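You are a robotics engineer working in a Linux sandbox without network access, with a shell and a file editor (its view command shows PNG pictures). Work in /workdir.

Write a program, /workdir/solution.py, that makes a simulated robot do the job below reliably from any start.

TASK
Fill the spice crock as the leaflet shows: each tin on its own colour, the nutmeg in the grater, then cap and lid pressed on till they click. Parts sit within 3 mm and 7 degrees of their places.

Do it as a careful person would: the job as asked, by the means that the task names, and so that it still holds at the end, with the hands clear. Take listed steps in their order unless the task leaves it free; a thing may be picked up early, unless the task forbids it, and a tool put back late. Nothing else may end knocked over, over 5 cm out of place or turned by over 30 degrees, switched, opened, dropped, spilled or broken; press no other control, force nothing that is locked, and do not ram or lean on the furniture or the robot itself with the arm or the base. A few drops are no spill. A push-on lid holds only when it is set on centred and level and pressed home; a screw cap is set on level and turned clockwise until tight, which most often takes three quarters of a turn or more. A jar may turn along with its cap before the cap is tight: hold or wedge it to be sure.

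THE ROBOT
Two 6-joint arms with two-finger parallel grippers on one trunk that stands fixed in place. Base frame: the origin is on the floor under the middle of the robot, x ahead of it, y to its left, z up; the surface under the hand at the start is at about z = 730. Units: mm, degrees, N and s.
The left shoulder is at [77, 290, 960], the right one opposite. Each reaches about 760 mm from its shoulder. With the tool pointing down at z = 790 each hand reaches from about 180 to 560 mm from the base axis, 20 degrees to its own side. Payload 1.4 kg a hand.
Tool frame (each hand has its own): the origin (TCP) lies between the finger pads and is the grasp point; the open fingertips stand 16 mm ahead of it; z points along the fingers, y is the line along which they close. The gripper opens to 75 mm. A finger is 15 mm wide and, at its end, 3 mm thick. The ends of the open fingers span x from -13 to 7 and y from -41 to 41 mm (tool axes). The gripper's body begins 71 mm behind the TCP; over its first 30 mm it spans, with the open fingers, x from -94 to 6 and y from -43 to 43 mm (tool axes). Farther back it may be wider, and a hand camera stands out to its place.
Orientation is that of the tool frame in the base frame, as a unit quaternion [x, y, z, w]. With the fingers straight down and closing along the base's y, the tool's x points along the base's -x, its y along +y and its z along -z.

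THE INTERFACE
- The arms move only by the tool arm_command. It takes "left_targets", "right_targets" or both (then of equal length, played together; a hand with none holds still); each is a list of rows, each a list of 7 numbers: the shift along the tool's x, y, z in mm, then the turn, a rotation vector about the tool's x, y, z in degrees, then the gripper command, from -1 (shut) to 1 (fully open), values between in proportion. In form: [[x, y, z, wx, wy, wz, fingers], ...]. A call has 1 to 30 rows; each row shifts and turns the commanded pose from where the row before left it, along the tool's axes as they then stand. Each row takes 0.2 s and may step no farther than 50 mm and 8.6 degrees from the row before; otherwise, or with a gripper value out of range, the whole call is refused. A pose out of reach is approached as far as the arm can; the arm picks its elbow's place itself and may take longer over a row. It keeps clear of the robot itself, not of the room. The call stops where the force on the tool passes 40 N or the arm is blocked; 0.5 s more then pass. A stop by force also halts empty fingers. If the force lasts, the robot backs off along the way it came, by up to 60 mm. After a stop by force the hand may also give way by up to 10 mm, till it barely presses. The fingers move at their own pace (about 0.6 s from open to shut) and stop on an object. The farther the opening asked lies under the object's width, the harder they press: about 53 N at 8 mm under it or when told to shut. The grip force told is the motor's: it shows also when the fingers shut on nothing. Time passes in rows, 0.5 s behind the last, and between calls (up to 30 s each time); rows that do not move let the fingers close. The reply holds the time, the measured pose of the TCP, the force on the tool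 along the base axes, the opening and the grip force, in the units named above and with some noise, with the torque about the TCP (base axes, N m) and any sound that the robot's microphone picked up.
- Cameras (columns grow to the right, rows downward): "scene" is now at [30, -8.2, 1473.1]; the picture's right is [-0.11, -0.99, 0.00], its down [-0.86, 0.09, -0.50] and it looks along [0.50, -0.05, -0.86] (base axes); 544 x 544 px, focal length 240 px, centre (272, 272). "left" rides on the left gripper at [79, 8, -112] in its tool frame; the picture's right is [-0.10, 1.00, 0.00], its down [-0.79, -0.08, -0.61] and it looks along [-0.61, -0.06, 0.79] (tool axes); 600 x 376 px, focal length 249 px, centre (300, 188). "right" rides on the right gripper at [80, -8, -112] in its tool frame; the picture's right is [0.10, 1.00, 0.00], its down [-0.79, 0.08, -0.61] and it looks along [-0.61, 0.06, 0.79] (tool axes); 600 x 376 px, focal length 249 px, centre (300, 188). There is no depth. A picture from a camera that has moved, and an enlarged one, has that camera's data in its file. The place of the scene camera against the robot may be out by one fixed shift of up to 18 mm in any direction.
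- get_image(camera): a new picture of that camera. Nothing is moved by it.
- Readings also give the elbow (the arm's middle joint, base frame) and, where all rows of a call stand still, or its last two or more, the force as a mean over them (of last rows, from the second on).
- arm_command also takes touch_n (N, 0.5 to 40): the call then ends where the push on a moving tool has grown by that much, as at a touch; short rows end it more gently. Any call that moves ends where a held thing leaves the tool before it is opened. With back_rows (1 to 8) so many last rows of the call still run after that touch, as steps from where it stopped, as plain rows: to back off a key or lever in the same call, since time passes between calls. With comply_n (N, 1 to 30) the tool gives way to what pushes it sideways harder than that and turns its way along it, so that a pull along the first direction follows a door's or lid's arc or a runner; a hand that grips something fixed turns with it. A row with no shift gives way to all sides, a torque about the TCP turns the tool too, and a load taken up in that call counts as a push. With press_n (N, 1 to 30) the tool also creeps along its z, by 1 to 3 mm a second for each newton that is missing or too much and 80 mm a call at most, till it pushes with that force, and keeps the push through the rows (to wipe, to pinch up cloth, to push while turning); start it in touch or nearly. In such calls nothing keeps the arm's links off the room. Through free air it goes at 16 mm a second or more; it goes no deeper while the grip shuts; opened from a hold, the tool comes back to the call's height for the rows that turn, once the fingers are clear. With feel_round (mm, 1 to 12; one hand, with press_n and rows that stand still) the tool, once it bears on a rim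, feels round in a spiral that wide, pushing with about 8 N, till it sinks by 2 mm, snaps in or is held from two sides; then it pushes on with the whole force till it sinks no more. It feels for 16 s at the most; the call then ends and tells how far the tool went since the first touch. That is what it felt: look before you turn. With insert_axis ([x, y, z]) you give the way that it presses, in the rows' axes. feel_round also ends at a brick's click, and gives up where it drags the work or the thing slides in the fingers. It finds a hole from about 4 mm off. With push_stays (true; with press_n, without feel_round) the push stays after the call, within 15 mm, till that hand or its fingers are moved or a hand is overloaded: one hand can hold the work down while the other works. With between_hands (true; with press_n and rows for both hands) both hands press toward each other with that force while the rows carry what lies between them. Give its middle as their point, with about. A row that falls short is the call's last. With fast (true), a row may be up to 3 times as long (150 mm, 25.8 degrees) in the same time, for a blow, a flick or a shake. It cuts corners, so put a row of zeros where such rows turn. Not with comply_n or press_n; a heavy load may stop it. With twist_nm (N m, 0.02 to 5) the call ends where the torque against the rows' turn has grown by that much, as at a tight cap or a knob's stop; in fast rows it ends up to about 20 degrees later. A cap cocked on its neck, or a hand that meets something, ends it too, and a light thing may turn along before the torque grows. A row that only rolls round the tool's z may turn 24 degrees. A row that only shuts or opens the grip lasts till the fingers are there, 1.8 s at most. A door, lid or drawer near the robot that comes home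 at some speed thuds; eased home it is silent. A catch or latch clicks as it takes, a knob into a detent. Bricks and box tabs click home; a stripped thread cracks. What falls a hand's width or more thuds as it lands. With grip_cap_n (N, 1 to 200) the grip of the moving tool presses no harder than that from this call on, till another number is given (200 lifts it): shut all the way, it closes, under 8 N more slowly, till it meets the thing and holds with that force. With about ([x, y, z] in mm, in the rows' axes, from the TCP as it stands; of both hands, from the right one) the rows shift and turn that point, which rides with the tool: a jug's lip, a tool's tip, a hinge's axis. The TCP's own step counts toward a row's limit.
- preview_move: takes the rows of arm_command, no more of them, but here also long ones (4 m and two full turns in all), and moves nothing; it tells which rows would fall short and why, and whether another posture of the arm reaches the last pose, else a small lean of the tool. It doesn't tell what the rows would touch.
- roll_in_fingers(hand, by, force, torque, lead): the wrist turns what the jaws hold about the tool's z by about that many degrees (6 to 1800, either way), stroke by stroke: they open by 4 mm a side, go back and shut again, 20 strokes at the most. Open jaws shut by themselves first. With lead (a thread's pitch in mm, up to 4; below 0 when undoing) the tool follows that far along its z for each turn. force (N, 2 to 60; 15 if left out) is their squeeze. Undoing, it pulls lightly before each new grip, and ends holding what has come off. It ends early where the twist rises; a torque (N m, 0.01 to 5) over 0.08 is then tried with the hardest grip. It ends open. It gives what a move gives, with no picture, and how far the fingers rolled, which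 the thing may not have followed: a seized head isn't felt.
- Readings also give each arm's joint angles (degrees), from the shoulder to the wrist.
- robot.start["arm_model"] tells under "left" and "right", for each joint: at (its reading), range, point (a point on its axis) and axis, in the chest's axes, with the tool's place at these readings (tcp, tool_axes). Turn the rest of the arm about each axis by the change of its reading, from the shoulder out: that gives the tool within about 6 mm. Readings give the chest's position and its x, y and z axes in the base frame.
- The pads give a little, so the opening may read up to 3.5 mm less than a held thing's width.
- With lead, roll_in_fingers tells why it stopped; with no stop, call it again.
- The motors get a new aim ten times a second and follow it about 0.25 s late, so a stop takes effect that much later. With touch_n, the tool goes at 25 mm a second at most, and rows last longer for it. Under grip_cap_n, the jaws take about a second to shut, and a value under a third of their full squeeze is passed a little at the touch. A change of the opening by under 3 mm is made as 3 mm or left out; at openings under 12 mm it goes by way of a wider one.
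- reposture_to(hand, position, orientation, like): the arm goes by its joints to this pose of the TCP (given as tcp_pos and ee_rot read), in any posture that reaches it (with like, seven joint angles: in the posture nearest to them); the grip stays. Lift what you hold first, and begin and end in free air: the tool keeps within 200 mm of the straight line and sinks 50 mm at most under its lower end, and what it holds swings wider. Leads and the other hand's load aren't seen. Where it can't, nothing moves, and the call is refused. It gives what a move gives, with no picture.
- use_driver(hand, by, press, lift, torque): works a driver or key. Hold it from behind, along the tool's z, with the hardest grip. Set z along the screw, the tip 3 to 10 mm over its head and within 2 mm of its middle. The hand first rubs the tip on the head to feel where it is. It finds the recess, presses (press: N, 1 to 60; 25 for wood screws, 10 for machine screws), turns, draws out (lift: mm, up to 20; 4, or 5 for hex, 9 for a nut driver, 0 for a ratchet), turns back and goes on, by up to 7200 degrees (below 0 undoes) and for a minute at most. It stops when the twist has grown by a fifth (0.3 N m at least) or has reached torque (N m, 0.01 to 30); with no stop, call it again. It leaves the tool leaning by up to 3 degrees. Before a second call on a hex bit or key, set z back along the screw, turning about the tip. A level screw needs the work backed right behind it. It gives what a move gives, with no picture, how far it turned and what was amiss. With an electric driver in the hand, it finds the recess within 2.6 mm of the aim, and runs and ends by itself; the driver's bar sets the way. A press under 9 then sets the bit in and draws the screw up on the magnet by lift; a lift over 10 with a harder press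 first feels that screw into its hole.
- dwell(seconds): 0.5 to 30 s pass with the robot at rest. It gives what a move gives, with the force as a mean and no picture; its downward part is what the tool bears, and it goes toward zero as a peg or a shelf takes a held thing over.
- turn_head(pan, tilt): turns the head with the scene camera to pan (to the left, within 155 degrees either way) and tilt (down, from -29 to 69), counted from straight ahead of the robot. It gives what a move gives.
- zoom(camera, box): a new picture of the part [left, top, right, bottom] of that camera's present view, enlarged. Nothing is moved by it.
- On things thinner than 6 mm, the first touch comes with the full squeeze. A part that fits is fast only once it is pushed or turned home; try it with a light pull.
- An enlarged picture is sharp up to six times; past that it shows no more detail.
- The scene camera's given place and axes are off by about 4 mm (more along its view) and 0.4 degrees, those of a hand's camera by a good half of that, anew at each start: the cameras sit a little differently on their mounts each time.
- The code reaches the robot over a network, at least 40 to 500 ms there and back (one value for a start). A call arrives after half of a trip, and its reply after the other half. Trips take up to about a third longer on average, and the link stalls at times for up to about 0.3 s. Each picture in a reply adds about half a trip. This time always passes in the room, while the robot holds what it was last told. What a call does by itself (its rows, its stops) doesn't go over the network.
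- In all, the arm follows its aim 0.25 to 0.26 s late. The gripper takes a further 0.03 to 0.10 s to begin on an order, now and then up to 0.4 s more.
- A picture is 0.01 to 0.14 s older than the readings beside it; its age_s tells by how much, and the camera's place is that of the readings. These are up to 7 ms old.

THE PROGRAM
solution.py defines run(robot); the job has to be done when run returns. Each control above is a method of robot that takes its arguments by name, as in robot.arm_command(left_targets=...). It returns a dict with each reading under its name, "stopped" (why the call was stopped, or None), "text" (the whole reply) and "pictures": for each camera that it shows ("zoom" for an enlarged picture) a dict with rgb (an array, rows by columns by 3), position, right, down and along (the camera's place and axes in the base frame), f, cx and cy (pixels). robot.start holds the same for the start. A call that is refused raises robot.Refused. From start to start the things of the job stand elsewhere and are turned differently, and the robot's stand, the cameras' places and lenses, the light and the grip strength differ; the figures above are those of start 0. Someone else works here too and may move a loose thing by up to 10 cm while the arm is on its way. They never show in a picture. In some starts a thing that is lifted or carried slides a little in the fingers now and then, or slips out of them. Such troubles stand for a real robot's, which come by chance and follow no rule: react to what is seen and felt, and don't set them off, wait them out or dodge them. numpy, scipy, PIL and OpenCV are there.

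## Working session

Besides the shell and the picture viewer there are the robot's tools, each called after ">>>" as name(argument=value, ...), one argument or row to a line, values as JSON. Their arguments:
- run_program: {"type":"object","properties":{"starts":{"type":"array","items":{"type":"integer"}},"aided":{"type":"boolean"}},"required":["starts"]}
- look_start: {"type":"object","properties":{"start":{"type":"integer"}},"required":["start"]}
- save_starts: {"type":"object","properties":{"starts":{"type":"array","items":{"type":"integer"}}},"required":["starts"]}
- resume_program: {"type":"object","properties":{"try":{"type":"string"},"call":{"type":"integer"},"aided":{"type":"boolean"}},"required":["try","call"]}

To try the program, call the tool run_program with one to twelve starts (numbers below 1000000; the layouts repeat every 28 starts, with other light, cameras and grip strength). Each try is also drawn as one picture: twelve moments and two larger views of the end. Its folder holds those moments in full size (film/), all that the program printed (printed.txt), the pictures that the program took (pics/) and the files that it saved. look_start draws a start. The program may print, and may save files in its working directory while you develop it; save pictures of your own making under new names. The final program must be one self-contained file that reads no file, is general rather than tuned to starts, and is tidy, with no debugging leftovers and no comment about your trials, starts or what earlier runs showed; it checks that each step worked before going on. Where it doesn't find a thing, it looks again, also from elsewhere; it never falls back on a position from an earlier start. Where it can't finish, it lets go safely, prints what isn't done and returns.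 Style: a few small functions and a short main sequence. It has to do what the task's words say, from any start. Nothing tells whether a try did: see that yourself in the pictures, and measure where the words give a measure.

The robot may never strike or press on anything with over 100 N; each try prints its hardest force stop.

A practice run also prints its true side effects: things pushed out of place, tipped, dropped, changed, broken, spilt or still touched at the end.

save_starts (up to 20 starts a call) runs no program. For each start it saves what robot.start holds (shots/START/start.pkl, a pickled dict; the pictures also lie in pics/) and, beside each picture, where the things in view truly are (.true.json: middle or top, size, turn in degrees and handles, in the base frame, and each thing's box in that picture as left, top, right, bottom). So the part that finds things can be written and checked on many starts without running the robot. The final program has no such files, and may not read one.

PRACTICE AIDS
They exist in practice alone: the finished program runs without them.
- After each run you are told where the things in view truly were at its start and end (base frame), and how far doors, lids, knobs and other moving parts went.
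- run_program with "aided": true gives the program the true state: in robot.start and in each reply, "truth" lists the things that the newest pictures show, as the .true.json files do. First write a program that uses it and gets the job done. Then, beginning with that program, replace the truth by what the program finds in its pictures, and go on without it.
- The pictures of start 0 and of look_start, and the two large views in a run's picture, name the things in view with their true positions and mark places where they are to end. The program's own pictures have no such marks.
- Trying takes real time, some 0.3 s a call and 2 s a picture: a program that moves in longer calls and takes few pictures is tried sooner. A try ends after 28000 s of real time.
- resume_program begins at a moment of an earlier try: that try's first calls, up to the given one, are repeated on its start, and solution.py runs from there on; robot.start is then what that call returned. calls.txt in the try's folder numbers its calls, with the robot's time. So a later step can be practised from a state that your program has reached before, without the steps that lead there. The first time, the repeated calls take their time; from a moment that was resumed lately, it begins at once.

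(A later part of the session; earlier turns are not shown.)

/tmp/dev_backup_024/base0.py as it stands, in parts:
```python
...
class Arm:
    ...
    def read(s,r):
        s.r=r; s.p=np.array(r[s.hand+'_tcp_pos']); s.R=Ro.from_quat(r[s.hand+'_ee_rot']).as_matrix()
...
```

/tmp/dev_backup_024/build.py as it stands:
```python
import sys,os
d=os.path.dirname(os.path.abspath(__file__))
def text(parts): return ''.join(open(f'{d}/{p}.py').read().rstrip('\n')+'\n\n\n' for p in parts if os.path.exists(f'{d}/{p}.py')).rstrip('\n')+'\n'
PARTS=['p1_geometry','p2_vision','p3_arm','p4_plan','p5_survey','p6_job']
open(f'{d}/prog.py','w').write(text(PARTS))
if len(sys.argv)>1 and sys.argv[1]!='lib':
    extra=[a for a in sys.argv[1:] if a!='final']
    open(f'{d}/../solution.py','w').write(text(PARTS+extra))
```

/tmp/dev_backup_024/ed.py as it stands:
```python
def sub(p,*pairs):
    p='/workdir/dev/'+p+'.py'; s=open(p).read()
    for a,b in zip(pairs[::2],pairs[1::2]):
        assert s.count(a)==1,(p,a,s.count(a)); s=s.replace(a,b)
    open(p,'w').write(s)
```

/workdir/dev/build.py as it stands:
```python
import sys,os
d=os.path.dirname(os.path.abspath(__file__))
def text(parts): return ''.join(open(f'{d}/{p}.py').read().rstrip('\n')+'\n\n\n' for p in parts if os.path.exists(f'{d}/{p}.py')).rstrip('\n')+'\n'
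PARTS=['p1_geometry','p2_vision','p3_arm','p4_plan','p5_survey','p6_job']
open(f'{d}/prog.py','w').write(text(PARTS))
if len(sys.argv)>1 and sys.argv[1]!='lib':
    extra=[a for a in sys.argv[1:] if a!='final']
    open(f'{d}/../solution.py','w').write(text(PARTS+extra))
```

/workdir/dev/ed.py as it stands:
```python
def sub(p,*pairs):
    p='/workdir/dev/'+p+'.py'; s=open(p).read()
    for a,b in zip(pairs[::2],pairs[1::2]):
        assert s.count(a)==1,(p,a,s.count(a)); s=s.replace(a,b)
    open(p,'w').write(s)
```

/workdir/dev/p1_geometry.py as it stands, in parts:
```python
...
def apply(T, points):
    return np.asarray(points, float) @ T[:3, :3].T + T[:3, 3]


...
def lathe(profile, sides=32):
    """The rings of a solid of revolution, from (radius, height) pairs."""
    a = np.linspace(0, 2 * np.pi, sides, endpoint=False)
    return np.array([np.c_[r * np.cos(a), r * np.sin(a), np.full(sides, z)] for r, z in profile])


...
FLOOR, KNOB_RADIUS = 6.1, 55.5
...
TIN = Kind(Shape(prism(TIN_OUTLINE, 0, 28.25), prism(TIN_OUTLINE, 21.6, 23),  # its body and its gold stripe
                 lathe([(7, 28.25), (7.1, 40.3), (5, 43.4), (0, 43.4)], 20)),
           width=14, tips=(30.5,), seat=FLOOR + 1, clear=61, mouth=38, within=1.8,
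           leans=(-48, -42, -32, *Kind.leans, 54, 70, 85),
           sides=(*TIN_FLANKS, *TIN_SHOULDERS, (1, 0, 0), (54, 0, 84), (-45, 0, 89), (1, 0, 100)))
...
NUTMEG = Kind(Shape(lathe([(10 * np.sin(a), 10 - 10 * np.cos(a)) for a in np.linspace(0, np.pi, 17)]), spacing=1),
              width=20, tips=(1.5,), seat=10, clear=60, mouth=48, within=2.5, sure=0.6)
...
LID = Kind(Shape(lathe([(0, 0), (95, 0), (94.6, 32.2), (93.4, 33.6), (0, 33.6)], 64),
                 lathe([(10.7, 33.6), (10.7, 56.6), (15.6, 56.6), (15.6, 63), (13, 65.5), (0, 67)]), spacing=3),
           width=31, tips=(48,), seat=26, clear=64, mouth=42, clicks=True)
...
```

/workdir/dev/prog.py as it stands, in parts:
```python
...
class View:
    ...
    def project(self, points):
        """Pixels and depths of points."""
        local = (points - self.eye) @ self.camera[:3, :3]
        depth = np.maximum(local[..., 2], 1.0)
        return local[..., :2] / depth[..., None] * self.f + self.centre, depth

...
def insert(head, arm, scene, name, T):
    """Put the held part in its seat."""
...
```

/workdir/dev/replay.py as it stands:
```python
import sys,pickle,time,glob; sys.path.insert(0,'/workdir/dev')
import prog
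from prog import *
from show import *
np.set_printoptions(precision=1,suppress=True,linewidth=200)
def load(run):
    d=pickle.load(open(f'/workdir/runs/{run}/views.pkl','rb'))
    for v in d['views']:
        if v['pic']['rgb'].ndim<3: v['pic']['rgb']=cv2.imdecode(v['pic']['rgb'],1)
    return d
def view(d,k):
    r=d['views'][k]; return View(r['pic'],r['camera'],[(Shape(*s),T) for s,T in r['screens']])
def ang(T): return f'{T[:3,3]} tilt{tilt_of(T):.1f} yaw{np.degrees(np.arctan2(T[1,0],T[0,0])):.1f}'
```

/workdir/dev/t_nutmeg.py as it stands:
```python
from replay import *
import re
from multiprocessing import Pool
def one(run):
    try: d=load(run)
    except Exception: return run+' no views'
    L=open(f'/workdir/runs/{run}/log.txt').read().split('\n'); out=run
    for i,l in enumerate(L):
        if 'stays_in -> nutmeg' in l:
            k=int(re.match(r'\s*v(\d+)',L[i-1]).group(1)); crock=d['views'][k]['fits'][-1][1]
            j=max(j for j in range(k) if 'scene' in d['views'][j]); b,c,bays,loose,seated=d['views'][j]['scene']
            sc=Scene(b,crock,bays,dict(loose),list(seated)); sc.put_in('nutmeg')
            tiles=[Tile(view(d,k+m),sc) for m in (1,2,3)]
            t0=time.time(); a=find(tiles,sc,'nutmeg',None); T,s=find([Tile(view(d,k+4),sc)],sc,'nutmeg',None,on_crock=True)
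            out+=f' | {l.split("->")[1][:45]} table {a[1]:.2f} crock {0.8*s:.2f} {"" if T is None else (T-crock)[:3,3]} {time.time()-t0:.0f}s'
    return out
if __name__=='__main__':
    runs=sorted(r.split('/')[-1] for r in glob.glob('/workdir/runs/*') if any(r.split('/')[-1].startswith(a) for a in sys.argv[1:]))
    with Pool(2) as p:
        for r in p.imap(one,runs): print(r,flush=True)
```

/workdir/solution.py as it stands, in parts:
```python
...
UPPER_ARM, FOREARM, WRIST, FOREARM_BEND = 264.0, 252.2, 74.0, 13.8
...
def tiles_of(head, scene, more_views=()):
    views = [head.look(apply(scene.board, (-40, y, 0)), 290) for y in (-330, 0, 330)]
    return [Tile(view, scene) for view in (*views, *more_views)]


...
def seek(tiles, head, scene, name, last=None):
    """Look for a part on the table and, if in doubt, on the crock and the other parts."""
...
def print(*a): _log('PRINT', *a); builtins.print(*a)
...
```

```bash
cd /workdir/dev && cat > /tmp/e2.py <<'EOF'
import sys; sys.path.insert(0,'/workdir/dev')
from ed import sub
sub('p5_survey', '''    seats = apply(scene.crock, [(0, 0, 45), *lathe([(KNOB_RADIUS, 45)], 8)[0]]) if on_crock else []
    seats = [(1, tile, tile.view.project(place)[0]) for tile in tiles for place in seats]
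    for _, tile, pixel in spots[:8 if kind in (TIN, LID) else 24] + seats:
''', '''    spots = spots[:8 if kind in (TIN, LID) else 24]
    if on_crock:
        seats = apply(scene.crock, [*lathe([(KNOB_RADIUS, 45)], 8)[0]] + [(0, 0, 45)] * (kind is not NUTMEG))
        spots += [(1, tile, pixel) for tile in tiles for pixel in tile.view.project(seats)[0]]
    for _, tile, pixel in spots:
''')
EOF
python3 /tmp/e2.py && python3 build.py lib && OMP_NUM_THREADS=1 python3 t_nutmeg.py 022 024 025 | cut -c1-200
```

```text
022_start60 |  nutmeg True true [-1.  1.] z764.0 t39 table 0.21 crock 0.25 [-6.2 -3.  47. ] 3s
022_start61 |  nutmeg True true [0. 1.] z764.0 t18 table 0.14 crock 0.23 [-6.5  0.7 47.2] 3s
022_start62 |  nutmeg True true [-1.  1.] z764.0 t30 table 0.19 crock 0.22 [-4.   1.5 45.3] 4s
022_start63 |  nutmeg True true [-1.  3.] z764.0 t19 table 0.15 crock 0.22 [-3.9 -2.5 44.3] 3s
022_start64 |  nutmeg True true [-1.  3.] z764.0 t39 table 0.20 crock 0.19 [-4.7  2.1 45.7] 3s
022_start65 no views
022_start66 |  nutmeg True true [-1.  0.] z764.0 t9 table 0.18 crock 0.23 [-3.  -1.1 42.7] 3s
022_start67 |  nutmeg True true [0. 1.] z764.0 t12 table 0.17 crock 0.18 [-5.7 -1.6 46.3] 3s
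022_start68 |  nutmeg True true [0. 1.] z764.0 t12 table 0.16 crock 0.20 [-5.2 -0.2 46.2] 4s
022_start69 |  nutmeg True true [-1.  1.] z764.0 t11 table 0.16 crock 0.30 [-6.1  1.3 47. ] 4s
022_start71 no views
022_start82 |  nutmeg True true [ 1. -1.] z764.0 t33 table 0.17 crock 0.28 [-5.  -1.8 44.6] 4s
024_start100 |  nutmeg True true [2. 0.] z764.0 t47 table 0.20 crock 0.22 [-5.7 -1.5 46.2] 3s
024_start101 |  nutmeg True true [-1.  2.] z764.0 t22 table 0.23 crock 0.25 [-5.6 -2.  46.2] 3s
024_start103 |  nutmeg True true [-1.  2.] z764.0 t13 table 0.14 crock 0.24 [-6.8 -1.4 47. ] 3s
024_start109 |  nutmeg True true [-2.  1.] z764.0 t34 table 0.15 crock 0.26 [-5.5 -2.1 44.6] 3s
024_start110 no views
024_start85 |  nutmeg True true [-1.  2.] z764.0 t12 table 0.20 crock 0.21 [-46.9 -25.8  24.4] 3s
024_start89 no views
024_start90 |  nutmeg True true [-1.  1.] z764.0 t7 table 0.16 crock 0.22 [-4.1 -0.8 45.1] 3s
024_start93 |  nutmeg True true [-2.  2.] z764.0 t16 table 0.20 crock 0.28 [-4.8 -1.8 46.4] 3s
024_start96 |  nutmeg True true [0. 1.] z764.0 t37 table 0.18 crock 0.27 [-5.8 -0.2 46.5] 3s
024_start98 |  nutmeg True true [-1.  2.] z764.0 t14 table 0.18 crock 0.24 [-4.1 -1.9 43.6] 3s
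024_start99 |  nutmeg True true [-1.  1.] z764.0 t12 table 0.17 crock 0.23 [-38.6 -27.8  13.6] 3s
025_start110 |  nutmeg True true [-1.  2.] z764.0 t14 table 0.19 crock 0.23 [-6.1  1.  46.5] 3s
025_start112 |  nutmeg True true [2. 1.] z764.0 t117 table 0.13 crock 0.18 [-4.5  2.1 45.3] 3s
025_start114 |  nutmeg True true [-1.  2.] z764.0 t26 table 0.21 crock 0.22 [-3.6  0.5 43.6] 3s
025_start115 |  nutmeg True true [-1.  2.] z764.0 t51 table 0.14 crock 0.25 [-3.8 -0.2 43.2] 3s
025_start119
025_start122 |  nutmeg False true [-35.  -2.] z760.0 t155 table 0.18 crock 0.39 [-40.8  -1.1  15.8] 4s |  nutmeg True true [-35.  -2.] z760.0 t155 table 0.16 crock 0.40 [-40.8  -1.1  15.8] 4s
025_start125 |  nutmeg True true [ 3. -1.] z764.0 t122 table 0.19 crock 0.26 [-5.9 -0.4 45.7] 3s
025_start89 |  nutmeg True true [ 1. -2.] z764.0 t24 table 0.13 crock 0.22 [-5.8  0.8 45.9] 4s
```

```bash
cd /workdir/dev && cat > /tmp/e3.py <<'EOF'
import sys; sys.path.insert(0,'/workdir/dev')
from ed import sub
sub('p5_survey', '''[*lathe([(KNOB_RADIUS, 45)], 8)[0]] + [(0, 0, 45)] * (kind is not NUTMEG))''', '''[*lathe([(KNOB_RADIUS, 45)], 8)[0], (0, 0, 45)])''')
sub('p6_job', '''    """Whether the part is seen in its seat or, as the nutmeg does not show there, nowhere else."""
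    if name == "nutmeg":
        return seek(tiles_of(head, scene), head, scene, name)[1] < 0.3
    seat = scene.crock @ scene.seat(name)
''', '''    """Whether the part is seen in its seat or, as the nutmeg does not show there, nowhere else."""
    seat = scene.crock @ scene.seat(name)
    if name == "nutmeg":
        seen, score = seek(tiles_of(head, scene), head, scene, name)
        return score < 0.3 or norm((seen - seat)[:2, 3]) < 12
''')
EOF
python3 /tmp/e3.py && python3 build.py final && cd .. && wc solution.py && (python3 -m pyflakes solution.py || true) && python3 - <<'EOF'
import ast,re,collections
s=open('/workdir/solution.py').read(); t=ast.parse(s)
names=collections.Counter(re.findall(r'[A-Za-z_][A-Za-z_0-9]*',s))
defs=[n.name for n in ast.walk(t) if isinstance(n,(ast.FunctionDef,ast.ClassDef))]+[x.id for n in t.body if isinstance(n,ast.Assign) for tt in n.targets for x in ast.walk(tt) if isinstance(x,ast.Name)]+[a.asname or a.name for n in t.body if isinstance(n,(ast.Import,ast.ImportFrom)) for a in n.names]
print('unused',[d for d in defs if names[d]<2])
print('maxlen',max(map(len,s.split('\n'))))
EOF
cp solution.py dev/final_v1.txt
```

```text
 1241  8001 60574 solution.py
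unused ['run', 'FOREARM_BEND']
maxlen 128
python3.13: No module named pyflakes
```

```bash
cd /workdir/dev && python3 - <<'EOF'
from ed import sub
sub('p3_arm','UPPER_ARM, FOREARM, WRIST, FOREARM_BEND = 264.0, 252.2, 74.0, 13.8','UPPER_ARM, FOREARM, WRIST = 264.0, 252.2, 74.0')
EOF
python3 build.py final && cp ../solution.py final_v1.txt && cd .. && python3 -c "import solution" && rm -rf __pycache__
```

```text
(no output)
```

>>> run_program(
  starts=[140,141,145,146,152,153,154,155,157,159,160,165],
)

```text
start 140: the program ran to its end; ended at 774 s after 392 calls; force stops 0; side effects: none; picture: runs/026_start140/film.png
truly, at the start (base frame, mm): round spice crock middle [473.0, -10.0, 759.0], turned -90.0 degrees; paprika wedge tin middle [325.0, -212.0, 752.0], turned 14.0 degrees; ginger wedge tin middle [527.0, -345.0, 764.0], turned -150.0 degrees; bay wedge tin middle [411.0, -311.0, 764.0], turned 91.0 degrees; turmeric wedge tin middle [528.0, -169.0, 764.0], turned 170.0 degrees; sumac wedge tin middle [395.0, -463.0, 764.0], turned 32.0 degrees; mace wedge tin middle [526.0, -263.0, 764.0], turned 135.0 degrees; juniper wedge tin middle [574.0, -437.0, 764.0], turned -90.0 degrees; cloves wedge tin middle [422.0, -207.0, 764.0], turned 140.0 degrees; nutmeg grater middle [537.0, 437.0, 763.0], turned 24.0 degrees; whole nutmeg middle [534.0, 389.0, 752.0], turned -67.0 degrees; grater cap middle [396.0, 386.0, 749.0], turned -45.0 degrees; spice crock lid middle [477.0, 212.0, 775.0], turned -90.0 degrees; grey work board middle [477.0, -10.0, 738.0], turned -90.0 degrees
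truly, at the end (base frame, mm): round spice crock middle [473.0, -10.0, 759.0], turned -90.0 degrees; paprika wedge tin middle [474.0, -62.0, 772.0], turned -91.0 degrees; ginger wedge tin middle [511.0, -47.0, 772.0], turned -45.0 degrees; bay wedge tin middle [527.0, -10.0, 772.0], turned -1.0 degrees; turmeric wedge tin middle [512.0, 27.0, 772.0], turned 45.0 degrees; mace wedge tin middle [436.0, 28.0, 772.0], turned 135.0 degrees; juniper wedge tin middle [421.0, -9.0, 772.0], turned -180.0 degrees; cloves wedge tin middle [437.0, -46.0, 772.0], turned -135.0 degrees; nutmeg grater middle [474.0, -10.0, 771.0], turned -118.0 degrees; whole nutmeg middle [476.0, -12.0, 764.0], turned -104.0 degrees; grater cap middle [474.0, -10.0, 789.0], turned -78.0 degrees; spice crock lid middle [473.0, -10.0, 803.0], turned -125.0 degrees
Looking again: the grater is not where it was.
Looking again: the grater is not in the fingers.
The crock is filled and closed.

start 141: the program ran to its end; ended at 1144 s after 486 calls; force stops 0; side effects: none; picture: runs/026_start141/film.png
truly, at the start (base frame, mm): round spice crock middle [536.0, -19.0, 759.0], turned -90.0 degrees; paprika wedge tin middle [385.0, -307.0, 752.0], turned 84.0 degrees; ginger wedge tin middle [587.0, -354.0, 764.0], turned -150.0 degrees; bay wedge tin middle [489.0, -360.0, 764.0], turned 150.0 degrees; turmeric wedge tin middle [589.0, -178.0, 764.0], turned 170.0 degrees; sumac wedge tin middle [443.0, -467.0, 764.0], turned -173.0 degrees; mace wedge tin middle [587.0, -272.0, 764.0], turned 135.0 degrees; juniper wedge tin middle [595.0, -483.0, 764.0], turned -16.0 degrees; cloves wedge tin middle [487.0, -246.0, 764.0], turned 107.0 degrees; nutmeg grater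 middle [392.0, 454.0, 746.0], turned -92.0 degrees; whole nutmeg middle [639.0, 414.0, 752.0], turned 97.0 degrees; grater cap middle [500.0, 447.0, 749.0], turned 24.0 degrees; spice crock lid middle [541.0, 203.0, 775.0], turned -90.0 degrees
truly, at the end (base frame, mm): round spice crock middle [536.0, -19.0, 759.0], turned -90.0 degrees; turmeric wedge tin middle [575.0, 19.0, 772.0], turned 44.0 degrees; nutmeg grater middle [537.0, -19.0, 771.0], turned 160.0 degrees; whole nutmeg middle [536.0, -17.0, 764.0], turned 36.0 degrees; grater cap middle [537.0, -19.0, 789.0], turned -6.0 degrees; spice crock lid middle [536.0, -19.0, 803.0], turned -99.0 degrees
Looking again: the grater is not where it was.
Looking again: the grater is not where it was.
The crock is filled and closed.

start 145: the program ran to its end; ended at 947 s after 445 calls; force stops 0; side effects: none; picture: runs/026_start145/film.png
truly, at the start (base frame, mm): round spice crock middle [523.0, -60.0, 759.0], turned -90.0 degrees; paprika wedge tin middle [468.0, -284.0, 764.0], turned -115.0 degrees; ginger wedge tin middle [577.0, -395.0, 764.0], turned -150.0 degrees; bay wedge tin middle [372.0, -381.0, 752.0], turned -172.0 degrees; turmeric wedge tin middle [578.0, -219.0, 764.0], turned 170.0 degrees; sumac wedge tin middle [473.0, -529.0, 764.0], turned 10.0 degrees; mace wedge tin middle [576.0, -313.0, 764.0], turned 135.0 degrees; juniper wedge tin middle [575.0, -543.0, 761.0], turned -101.0 degrees; cloves wedge tin middle [360.0, -275.0, 752.0], turned 29.0 degrees; nutmeg grater middle [673.0, 376.0, 745.0], turned 85.0 degrees; whole nutmeg middle [499.0, 325.0, 752.0], turned 22.0 degrees; grater cap middle [443.0, 361.0, 749.0], turned -139.0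 degrees; spice crock lid middle [558.0, 180.0, 775.0], turned 5.0 degrees; grey work board middle [527.0, -60.0, 738.0], turned -90.0 degrees
truly, at the end (base frame, mm): round spice crock middle [529.0, -65.0, 759.0], turned -90.0 degrees; paprika wedge tin middle [529.0, -116.0, 772.0], turned -90.0 degrees; ginger wedge tin middle [565.0, -101.0, 772.0], turned -45.0 degrees; turmeric wedge tin middle [567.0, -26.0, 772.0], turned 46.0 degrees; mace wedge tin middle [491.0, -26.0, 772.0], turned 135.0 degrees; cloves wedge tin middle [491.0, -102.0, 772.0], turned -135.0 degrees; whole nutmeg middle [529.0, -63.0, 764.0], turned -24.0 degrees; grater cap middle [529.0, -64.0, 789.0], turned 135.0 degrees; spice crock lid middle [529.0, -65.0, 803.0], turned -24.0 degrees
The crock is filled and closed.

start 146: the program ran to its end; ended at 867 s after 400 calls; force stops 0; side effects: none; picture: runs/026_start146/film.png
truly, at the start (base frame, mm): round spice crock middle [455.0, 0.0, 759.0], turned -87.0 degrees; paprika wedge tin middle [424.0, -250.0, 764.0], turned -177.0 degrees; ginger wedge tin middle [525.0, -332.0, 764.0], turned -147.0 degrees; bay wedge tin middle [336.0, -261.0, 756.0], turned 77.0 degrees; turmeric wedge tin middle [518.0, -157.0, 764.0], turned 173.0 degrees; sumac wedge tin middle [408.0, -456.0, 764.0], turned -23.0 degrees; mace wedge tin middle [520.0, -250.0, 764.0], turned 138.0 degrees; juniper wedge tin middle [516.0, -458.0, 764.0], turned -99.0 degrees; cloves wedge tin middle [382.0, -159.0, 764.0], turned -104.0 degrees; nutmeg grater middle [356.0, 513.0, 746.0], turned -175.0 degrees; whole nutmeg middle [523.0, 451.0, 752.0], turned 56.0 degrees; grater cap middle [470.0, 436.0, 749.0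], turned 31.0 degrees; spice crock lid middle [449.0, 222.0, 775.0], turned -87.0 degrees; grey work board middle [459.0, 0.0, 738.0], turned -87.0 degrees; spice crock leaflet middle [743.0, 43.0, 863.0], turned -80.0 degrees
truly, at the end (base frame, mm): round spice crock middle [459.0, -3.0, 759.0], turned -88.0 degrees; paprika wedge tin middle [461.0, -55.0, 772.0], turned -88.0 degrees; ginger wedge tin middle [497.0, -38.0, 772.0], turned -43.0 degrees; turmeric wedge tin middle [496.0, 36.0, 772.0], turned 47.0 degrees; mace wedge tin middle [420.0, 34.0, 772.0], turned 137.0 degrees; cloves wedge tin middle [423.0, -41.0, 772.0], turned -132.0 degrees; nutmeg grater middle [460.0, -3.0, 771.0], turned 61.0 degrees; whole nutmeg middle [458.0, -1.0, 764.0], turned -8.0 degrees; grater cap middle [460.0, -3.0, 789.0], turned -9.0 degrees; spice crock lid middle [459.0, -3.0, 803.0], turned -111.0 degrees
Looking again: the cloves is not where it was.
The crock is filled and closed.

start 152: the program ran to its end; ended at 623 s after 158 calls; force stops 0; side effects: none; picture: runs/026_start152/film.png
truly, at the start (base frame, mm): round spice crock middle [473.0, 40.0, 759.0], turned -90.0 degrees; paprika wedge tin middle [430.0, -208.0, 764.0], turned -180.0 degrees; ginger wedge tin middle [548.0, -327.0, 764.0], turned -92.0 degrees; bay wedge tin middle [429.0, -301.0, 764.0], turned 150.0 degrees; turmeric wedge tin middle [528.0, -119.0, 764.0], turned 170.0 degrees; sumac wedge tin middle [442.0, -453.0, 759.0], turned 64.0 degrees; mace wedge tin middle [562.0, -224.0, 764.0], turned -177.0 degrees; juniper wedge tin middle [568.0, -417.0, 764.0], turned 115.0 degrees; cloves wedge tin middle [331.0, -209.0, 752.0], turned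 117.0 degrees; nutmeg grater middle [452.0, 547.0, 746.0], turned -6.0 degrees; whole nutmeg middle [456.0, 496.0, 752.0], turned 9.0 degrees; grater cap middle [512.0, 428.0, 749.0], turned -2.0 degrees; spice crock lid middle [414.0, 260.0, 775.0], turned -9.0 degrees; grey work board middle [477.0, 40.0, 738.0], turned -90.0 degrees; spice crock leaflet middle [737.0, 142.0, 863.0], turned -96.0 degrees
truly, at the end (base frame, mm): round spice crock middle [473.0, 40.0, 759.0], turned -90.0 degrees; paprika wedge tin middle [430.0, -208.0, 764.0], turned -180.0 degrees; ginger wedge tin middle [548.0, -327.0, 764.0], turned -92.0 degrees; bay wedge tin middle [429.0, -301.0, 764.0], turned 150.0 degrees; turmeric wedge tin middle [528.0, -119.0, 764.0], turned 170.0 degrees; sumac wedge tin middle [442.0, -453.0, 759.0], turned 64.0 degrees; mace wedge tin middle [562.0, -224.0, 764.0], turned -177.0 degrees; juniper wedge tin middle [568.0, -417.0, 764.0], turned 115.0 degrees; cloves wedge tin middle [331.0, -209.0, 752.0], turned 117.0 degrees; nutmeg grater middle [311.0, 403.0, 746.0], turned 0.0 degrees; whole nutmeg middle [456.0, 496.0, 752.0], turned 9.0 degrees; grater cap middle [512.0, 428.0, 749.0], turned -2.0 degrees; spice crock lid middle [414.0, 260.0, 775.0], turned -9.0 degrees
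Looking again: the grater is not where it was.
Looking again: no grasp takes the grater to its seat.
Looking again: the grater is not where it was.
Looking again: no grasp takes the grater to its seat.
Looking again: the grater is not where it was.
Looking again: the grater is not where it was.
Looking again: the grater is not where it was.
Looking again: the grater is not where it was.
Looking again: the grater is not where it was.
Stopped: the same step fails again and again. Not in place: grater, nutmeg, cap, turmeric, bay, ginger, paprika, cloves, juniper, mace, sumac, lid.

start 153: the program ran to its end; ended at 704 s after 354 calls; force stops 0; side effects: none; picture: runs/026_start153/film.png
truly, at the start (base frame, mm): round spice crock middle [487.0, -71.0, 759.0], turned -90.0 degrees; paprika wedge tin middle [323.0, -330.0, 752.0], turned -30.0 degrees; ginger wedge tin middle [538.0, -406.0, 764.0], turned -150.0 degrees; bay wedge tin middle [440.0, -412.0, 764.0], turned 150.0 degrees; turmeric wedge tin middle [540.0, -231.0, 764.0], turned 170.0 degrees; sumac wedge tin middle [426.0, -537.0, 764.0], turned 83.0 degrees; mace wedge tin middle [538.0, -324.0, 764.0], turned 135.0 degrees; juniper wedge tin middle [574.0, -536.0, 764.0], turned 170.0 degrees; cloves wedge tin middle [416.0, -234.0, 764.0], turned -6.0 degrees; nutmeg grater middle [429.0, 299.0, 763.0], turned -90.0 degrees; whole nutmeg middle [399.0, 387.0, 752.0], turned 105.0 degrees; grater cap middle [534.0, 333.0, 749.0], turned 56.0 degrees; spice crock lid middle [493.0, 151.0, 775.0], turned -90.0 degrees; grey work board middle [491.0, -71.0, 738.0], turned -90.0 degrees
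truly, at the end (base frame, mm): round spice crock middle [488.0, -71.0, 759.0], turned -91.0 degrees; paprika wedge tin middle [487.0, -124.0, 772.0], turned -90.0 degrees; ginger wedge tin middle [524.0, -108.0, 772.0], turned -46.0 degrees; bay wedge tin middle [541.0, -71.0, 772.0], turned -1.0 degrees; turmeric wedge tin middle [526.0, -33.0, 772.0], turned 45.0 degrees; mace wedge tin middle [450.0, -32.0, 772.0], turned 134.0 degrees; juniper wedge tin middle [435.0, -70.0, 772.0], turned 179.0 degrees; cloves wedge tin middle [451.0, -107.0, 772.0], turned -136.0 degrees; nutmeg grater middle [489.0, -71.0, 771.0], turned -159.0 degrees; whole nutmeg middle [488.0, -70.0, 764.0], turned 44.0 degrees; grater cap middle [489.0, -71.0, 789.0], turned 32.0 degrees; spice crock lid middle [488.0, -71.0, 803.0], turned -103.0 degrees
The crock is filled and closed.

start 154: the program ran to its end; ended at 917 s after 449 calls; force stops 0; side effects: none; picture: runs/026_start154/film.png
truly, at the start (base frame, mm): round spice crock middle [524.0, 52.0, 759.0], turned -90.0 degrees; paprika wedge tin middle [363.0, -185.0, 752.0], turned -77.0 degrees; ginger wedge tin middle [575.0, -283.0, 764.0], turned -150.0 degrees; bay wedge tin middle [369.0, -295.0, 748.0], turned -86.0 degrees; turmeric wedge tin middle [576.0, -106.0, 764.0], turned 24.0 degrees; sumac wedge tin middle [451.0, -398.0, 764.0], turned 14.0 degrees; mace wedge tin middle [575.0, -202.0, 764.0], turned 135.0 degrees; juniper wedge tin middle [555.0, -437.0, 759.0], turned 144.0 degrees; cloves wedge tin middle [474.0, -168.0, 764.0], turned -122.0 degrees; nutmeg grater middle [437.0, 506.0, 763.0], turned -169.0 degrees; whole nutmeg middle [429.0, 413.0, 752.0],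 turned 148.0 degrees; grater cap middle [563.0, 488.0, 749.0], turned -78.0 degrees; spice crock lid middle [530.0, 274.0, 775.0], turned -90.0 degrees; grey work board middle [528.0, 52.0, 738.0], turned -90.0 degrees
truly, at the end (base frame, mm): round spice crock middle [526.0, 53.0, 759.0], turned -91.0 degrees; paprika wedge tin middle [525.0, 1.0, 772.0], turned -91.0 degrees; ginger wedge tin middle [561.0, 16.0, 772.0], turned -46.0 degrees; turmeric wedge tin middle [565.0, 90.0, 772.0], turned 45.0 degrees; mace wedge tin middle [489.0, 92.0, 772.0], turned 134.0 degrees; cloves wedge tin middle [489.0, 17.0, 772.0], turned -136.0 degrees; nutmeg grater middle [526.0, 53.0, 771.0], turned 170.0 degrees; whole nutmeg middle [525.0, 55.0, 764.0], turned 87.0 degrees; grater cap middle [526.0, 53.0, 789.0], turned -113.0 degrees; spice crock lid middle [526.0, 53.0, 803.0], turned -91.0 degrees
Looking again: the grater is not where it was.
Looking again: stopped in row 7 (left hand): the held thing left the tool; the commanded pose is now the measured one.
The crock is filled and closed.

start 155: the program ran to its end; ended at 1379 s after 349 calls; force stops 0; side effects: none; picture: runs/026_start155/film.png
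truly, at the start (base frame, mm): round spice crock middle [484.0, -6.0, 759.0], turned -90.0 degrees; paprika wedge tin middle [440.0, -254.0, 764.0], turned 180.0 degrees; ginger wedge tin middle [537.0, -341.0, 764.0], turned -150.0 degrees; bay wedge tin middle [442.0, -331.0, 764.0], turned -173.0 degrees; turmeric wedge tin middle [538.0, -166.0, 764.0], turned 170.0 degrees; sumac wedge tin middle [399.0, -437.0, 764.0], turned 138.0 degrees; mace wedge tin middle [536.0, -259.0, 764.0], turned 135.0 degrees; juniper wedge tin middle [543.0, -453.0, 764.0], turned -30.0 degrees; cloves wedge tin middle [336.0, -155.0, 748.0], turned -92.0 degrees; nutmeg grater middle [587.0, 397.0, 763.0], turned 101.0 degrees; whole nutmeg middle [588.0, 335.0, 752.0], turned -152.0 degrees; grater cap middle [525.0, 475.0, 744.0], turned -52.0 degrees; spice crock lid middle [449.0, 229.0, 775.0], turned 175.0 degrees
truly, at the end (base frame, mm): round spice crock middle [484.0, -6.0, 759.0], turned -90.0 degrees; paprika wedge tin middle [484.0, -58.0, 772.0], turned -90.0 degrees; ginger wedge tin middle [521.0, -43.0, 772.0], turned -45.0 degrees; bay wedge tin middle [537.0, -6.0, 772.0], turned -1.0 degrees; turmeric wedge tin middle [523.0, 32.0, 772.0], turned 46.0 degrees; sumac wedge tin middle [399.0, -437.0, 764.0], turned 138.0 degrees; mace wedge tin middle [536.0, -259.0, 764.0], turned 135.0 degrees; juniper wedge tin middle [543.0, -453.0, 764.0], turned -30.0 degrees; cloves wedge tin middle [336.0, -155.0, 748.0], turned -92.0 degrees; nutmeg grater middle [485.0, -7.0, 771.0], turned 32.0 degrees; grater cap middle [485.0, -7.0, 789.0], turned -180.0 degrees; spice crock lid middle [449.0, 229.0, 775.0], turned 175.0 degrees
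Looking again: the left arm falls short.
Looking again: the left arm falls short.
Looking again: the left arm falls short.
Looking again: the right arm falls short.
Looking again: the left arm falls short.
Looking again: the right arm falls short.
Looking again: the left arm falls short.
Looking again: the right arm falls short.
Looking again: the left arm falls short.
Looking again: the left arm falls short.
Looking again: the left arm falls short.
Stopped: the same step fails again and again. Not in place: cloves, juniper, mace, sumac, lid.

start 157: the program ran to its end; ended at 954 s after 414 calls; force stops 0; side effects: none; picture: runs/026_start157/film.png
truly, at the start (base frame, mm): round spice crock middle [473.0, 40.0, 759.0], turned -90.0 degrees; paprika wedge tin middle [413.0, -186.0, 764.0], turned -179.0 degrees; ginger wedge tin middle [527.0, -295.0, 764.0], turned -150.0 degrees; bay wedge tin middle [325.0, -247.0, 752.0], turned 135.0 degrees; turmeric wedge tin middle [528.0, -119.0, 764.0], turned 170.0 degrees; sumac wedge tin middle [402.0, -399.0, 764.0], turned -7.0 degrees; mace wedge tin middle [526.0, -213.0, 764.0], turned 135.0 degrees; juniper wedge tin middle [558.0, -393.0, 764.0], turned 104.0 degrees; cloves wedge tin middle [329.0, -125.0, 752.0], turned -161.0 degrees; nutmeg grater middle [512.0, 502.0, 763.0], turned -84.0 degrees; grater cap middle [399.0, 488.0, 749.0], turned -19.0 degrees; spice crock lid middle [365.0, 289.0, 775.0], turned 166.0 degrees; grey work board middle [477.0, 40.0, 738.0], turned -90.0 degrees; spice crock leaflet middle [743.0, 93.0, 863.0], turned -89.0 degrees
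truly, at the end (base frame, mm): round spice crock middle [474.0, 40.0, 759.0], turned -90.0 degrees; paprika wedge tin middle [474.0, -12.0, 772.0], turned -90.0 degrees; ginger wedge tin middle [511.0, 4.0, 772.0], turned -45.0 degrees; turmeric wedge tin middle [512.0, 78.0, 772.0], turned 45.0 degrees; mace wedge tin middle [436.0, 79.0, 772.0], turned 135.0 degrees; cloves wedge tin middle [437.0, 1.0, 772.0], turned -135.0 degrees; nutmeg grater middle [475.0, 40.0, 771.0], turned -180.0 degrees; grater cap middle [475.0, 40.0, 789.0], turned -124.0 degrees; spice crock lid middle [474.0, 40.0, 803.0], turned 145.0 degrees
Looking again: the cap is not where it was.
The crock is filled and closed.

start 159: the program ran to its end; ended at 1042 s after 506 calls; force stops 0; side effects: none; picture: runs/026_start159/film.png
truly, at the start (base frame, mm): round spice crock middle [523.0, 40.0, 759.0], turned -90.0 degrees; paprika wedge tin middle [424.0, -120.0, 764.0], turned 82.0 degrees; ginger wedge tin middle [588.0, -308.0, 764.0], turned -98.0 degrees; bay wedge tin middle [484.0, -275.0, 764.0], turned -96.0 degrees; turmeric wedge tin middle [578.0, -119.0, 764.0], turned 170.0 degrees; sumac wedge tin middle [428.0, -468.0, 748.0], turned -4.0 degrees; mace wedge tin middle [576.0, -213.0, 764.0], turned 135.0 degrees; juniper wedge tin middle [622.0, -405.0, 764.0], turned -37.0 degrees; cloves wedge tin middle [374.0, -252.0, 752.0], turned 50.0 degrees; nutmeg grater middle [611.0, 486.0, 763.0], turned 78.0 degrees; whole nutmeg middle [427.0, 458.0, 752.0], turned -160.0 degrees; spice crock lid middle [437.0, 268.0, 775.0], turned 7.0 degrees; grey work board middle [527.0, 40.0, 738.0], turned -90.0 degrees
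truly, at the end (base frame, mm): round spice crock middle [526.0, 41.0, 759.0], turned -89.0 degrees; paprika wedge tin middle [527.0, -11.0, 772.0], turned -90.0 degrees; ginger wedge tin middle [565.0, 4.0, 772.0], turned -43.0 degrees; bay wedge tin middle [580.0, 43.0, 772.0], turned 1.0 degrees; turmeric wedge tin middle [563.0, 80.0, 772.0], turned 46.0 degrees; mace wedge tin middle [488.0, 79.0, 772.0], turned 136.0 degrees; juniper wedge tin middle [473.0, 41.0, 772.0], turned -178.0 degrees; cloves wedge tin middle [490.0, 4.0, 772.0], turned -134.0 degrees; nutmeg grater middle [525.0, 41.0, 771.0], turned 1.0 degrees; whole nutmeg middle [527.0, 40.0, 764.0], turned 137.0 degrees; spice crock lid middle [526.0, 41.0, 803.0], turned -27.0 degrees
Looking again: the ginger does not go in.
The crock is filled and closed.

start 160: the program ran to its end; ended at 1039 s after 446 calls; force stops 0; side effects: none; picture: runs/026_start160/film.png
truly, at the start (base frame, mm): round spice crock middle [473.0, -10.0, 759.0], turned -90.0 degrees; paprika wedge tin middle [312.0, -220.0, 752.0], turned 51.0 degrees; ginger wedge tin middle [554.0, -361.0, 764.0], turned 99.0 degrees; bay wedge tin middle [355.0, -350.0, 761.0], turned 128.0 degrees; turmeric wedge tin middle [528.0, -169.0, 764.0], turned 170.0 degrees; sumac wedge tin middle [400.0, -473.0, 764.0], turned -28.0 degrees; mace wedge tin middle [526.0, -263.0, 764.0], turned 135.0 degrees; juniper wedge tin middle [562.0, -493.0, 762.0], turned -49.0 degrees; cloves wedge tin middle [422.0, -165.0, 764.0], turned 113.0 degrees; nutmeg grater middle [454.0, 436.0, 763.0], turned 136.0 degrees; grater cap middle [524.0, 342.0, 749.0], turned -104.0 degrees; spice crock lid middle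 [361.0, 222.0, 774.0], turned 99.0 degrees; grey work board middle [477.0, -10.0, 738.0], turned -90.0 degrees
truly, at the end (base frame, mm): round spice crock middle [473.0, -10.0, 759.0], turned -90.0 degrees; paprika wedge tin middle [473.0, -62.0, 772.0], turned -90.0 degrees; ginger wedge tin middle [510.0, -46.0, 772.0], turned -46.0 degrees; bay wedge tin middle [527.0, -9.0, 772.0], turned 0.0 degrees; turmeric wedge tin middle [512.0, 28.0, 772.0], turned 45.0 degrees; mace wedge tin middle [436.0, 29.0, 772.0], turned 135.0 degrees; juniper wedge tin middle [420.0, -9.0, 772.0], turned -180.0 degrees; cloves wedge tin middle [435.0, -47.0, 772.0], turned -135.0 degrees; nutmeg grater middle [474.0, -10.0, 771.0], turned 50.0 degrees; grater cap middle [474.0, -10.0, 789.0], turned -135.0 degrees; spice crock lid middle [473.0, -10.0, 803.0], turned 51.0 degrees
Looking again: no grasp takes the nutmeg to its seat.
The crock is filled and closed.

start 165: the program ran to its end; ended at 820 s after 409 calls; force stops 0; side effects: none; picture: runs/026_start165/film.png
truly, at the start (base frame, mm): round spice crock middle [470.0, -19.0, 759.0], turned -90.0 degrees; paprika wedge tin middle [426.0, -267.0, 764.0], turned 180.0 degrees; ginger wedge tin middle [522.0, -354.0, 764.0], turned -150.0 degrees; bay wedge tin middle [396.0, -345.0, 764.0], turned -101.0 degrees; turmeric wedge tin middle [524.0, -179.0, 764.0], turned 170.0 degrees; sumac wedge tin middle [407.0, -470.0, 764.0], turned 6.0 degrees; mace wedge tin middle [522.0, -273.0, 764.0], turned 135.0 degrees; juniper wedge tin middle [549.0, -463.0, 764.0], turned 27.0 degrees; cloves wedge tin middle [348.0, -184.0, 757.0], turned -72.0 degrees; nutmeg grater middle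 [328.0, 346.0, 745.0], turned 88.0 degrees; whole nutmeg middle [431.0, 378.0, 752.0], turned 91.0 degrees; grater cap middle [431.0, 432.0, 749.0], turned 119.0 degrees; spice crock lid middle [475.0, 203.0, 775.0], turned -90.0 degrees; grey work board middle [474.0, -19.0, 738.0], turned -90.0 degrees; spice crock leaflet middle [727.0, -67.0, 863.0], turned -89.0 degrees
truly, at the end (base frame, mm): round spice crock middle [470.0, -19.0, 759.0], turned -90.0 degrees; paprika wedge tin middle [469.0, -72.0, 772.0], turned -90.0 degrees; ginger wedge tin middle [507.0, -56.0, 772.0], turned -45.0 degrees; bay wedge tin middle [524.0, -19.0, 772.0], turned 1.0 degrees; turmeric wedge tin middle [509.0, 18.0, 772.0], turned 44.0 degrees; sumac wedge tin middle [470.0, 34.0, 772.0], turned 89.0 degrees; mace wedge tin middle [432.0, 18.0, 772.0], turned 135.0 degrees; juniper wedge tin middle [417.0, -19.0, 772.0], turned -180.0 degrees; cloves wedge tin middle [434.0, -56.0, 772.0], turned -136.0 degrees; nutmeg grater middle [471.0, -20.0, 771.0], turned 34.0 degrees; whole nutmeg middle [473.0, -20.0, 764.0], turned 46.0 degrees; grater cap middle [471.0, -20.0, 789.0], turned 111.0 degrees; spice crock lid middle [470.0, -19.0, 803.0], turned -101.0 degrees
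Looking again: the mace is not where it was.
The crock is filled and closed.
```

```bash
cd /workdir; ls runs/026_start152 runs/026_start152/film | head -40; ls runs/026_start152/pics | wc -l; head -c 1500 runs/026_start152/calls.txt; cat runs/026_start160/printed.txt; du -sh runs; df -h /workdir | tail -1
```

```text
runs/026_start152:
calls.txt
film
film.png
pics
printed.txt
solution.py

runs/026_start152/film:
00_0s.png
01_17s.png
02_37s.png
03_95s.png
04_126s.png
05_168s.png
06_225s.png
07_274s.png
08_340s.png
09_429s.png
10_534s.png
11_623s.png
218
1 4.6 s arm_command
2 7.5 s arm_command
3 8.8 s turn_head
4 9.0 s get_image
5 9.2 s zoom
6 10.1 s zoom
7 16.6 s arm_command
8 16.8 s zoom
9 17.1 s zoom
10 23.1 s arm_command
11 23.2 s zoom
12 24.0 s zoom
13 30.2 s arm_command
14 30.3 s zoom
15 30.7 s zoom
16 37.1 s arm_command
17 37.3 s zoom
18 38.0 s zoom
19 38.7 s zoom
20 39.4 s zoom
21 40.1 s zoom
22 40.4 s zoom
23 40.6 s zoom
24 73.8 s arm_command
25 74.0 s zoom
26 76.4 s arm_command
27 76.5 s zoom
28 78.1 s arm_command
29 79.3 s arm_command
30 80.8 s arm_command
31 82.2 s arm_command
32 82.4 s zoom
33 89.3 s arm_command
34 92.8 s arm_command
35 92.9 s zoom
36 94.8 s arm_command
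37 97.1 s arm_command
38 98.5 s arm_command
39 100.2 s arm_command
40 106.6 s arm_command
41 106.8 s zoom
42 107.5 s zoom
43 108.1 s zoom
44 108.6 s zoom
45 108.8 s zoom
46 126.2 s arm_command
47 126.3 s zoom
48 128.7 s arm_command
49 128.9 s zoom
50 134.6 s arm_command
51 134.7 s zoom
52 135.4 s zoom
53 136.1 s zoom
54 136.3 s zoom
55 136.5 s zoom
56 148.0 s zoom
57 168.3 s zoom
58 169.1 s zoom
59 169.8 s zoom
60 170.0 s zoom
61 170.2 s zoom
62 180.9 s zoom
63 203.8 s arm_command
64 204.0 s zoom
65 206.3 s arm_command
66 206.5 s zoom
67 212.2 s arm_command
68 212.4 s zoom
69 213.1 s zoom
70 213.8 s zoom
71 214.0 s zoom
72 214.3 s zoom
73 225.5 s zoom
74 241.8 s zoom
75 242.5 s zoom
76 243.2 s zoom
77 243.4 s zoom
78 243.6 s zoom
79 254.7 s zoom
80 273.5 s arm_command
81 273.7 s zoom
82 277.8 s arm_command
83 282.1 s arm_command
84 282.2 s zoom
85Looking again: no grasp takes the nutmeg to its seat.
The crock is filled and closed.
13G	runs
/dev/vda        252G   15G   67G  19% /
```

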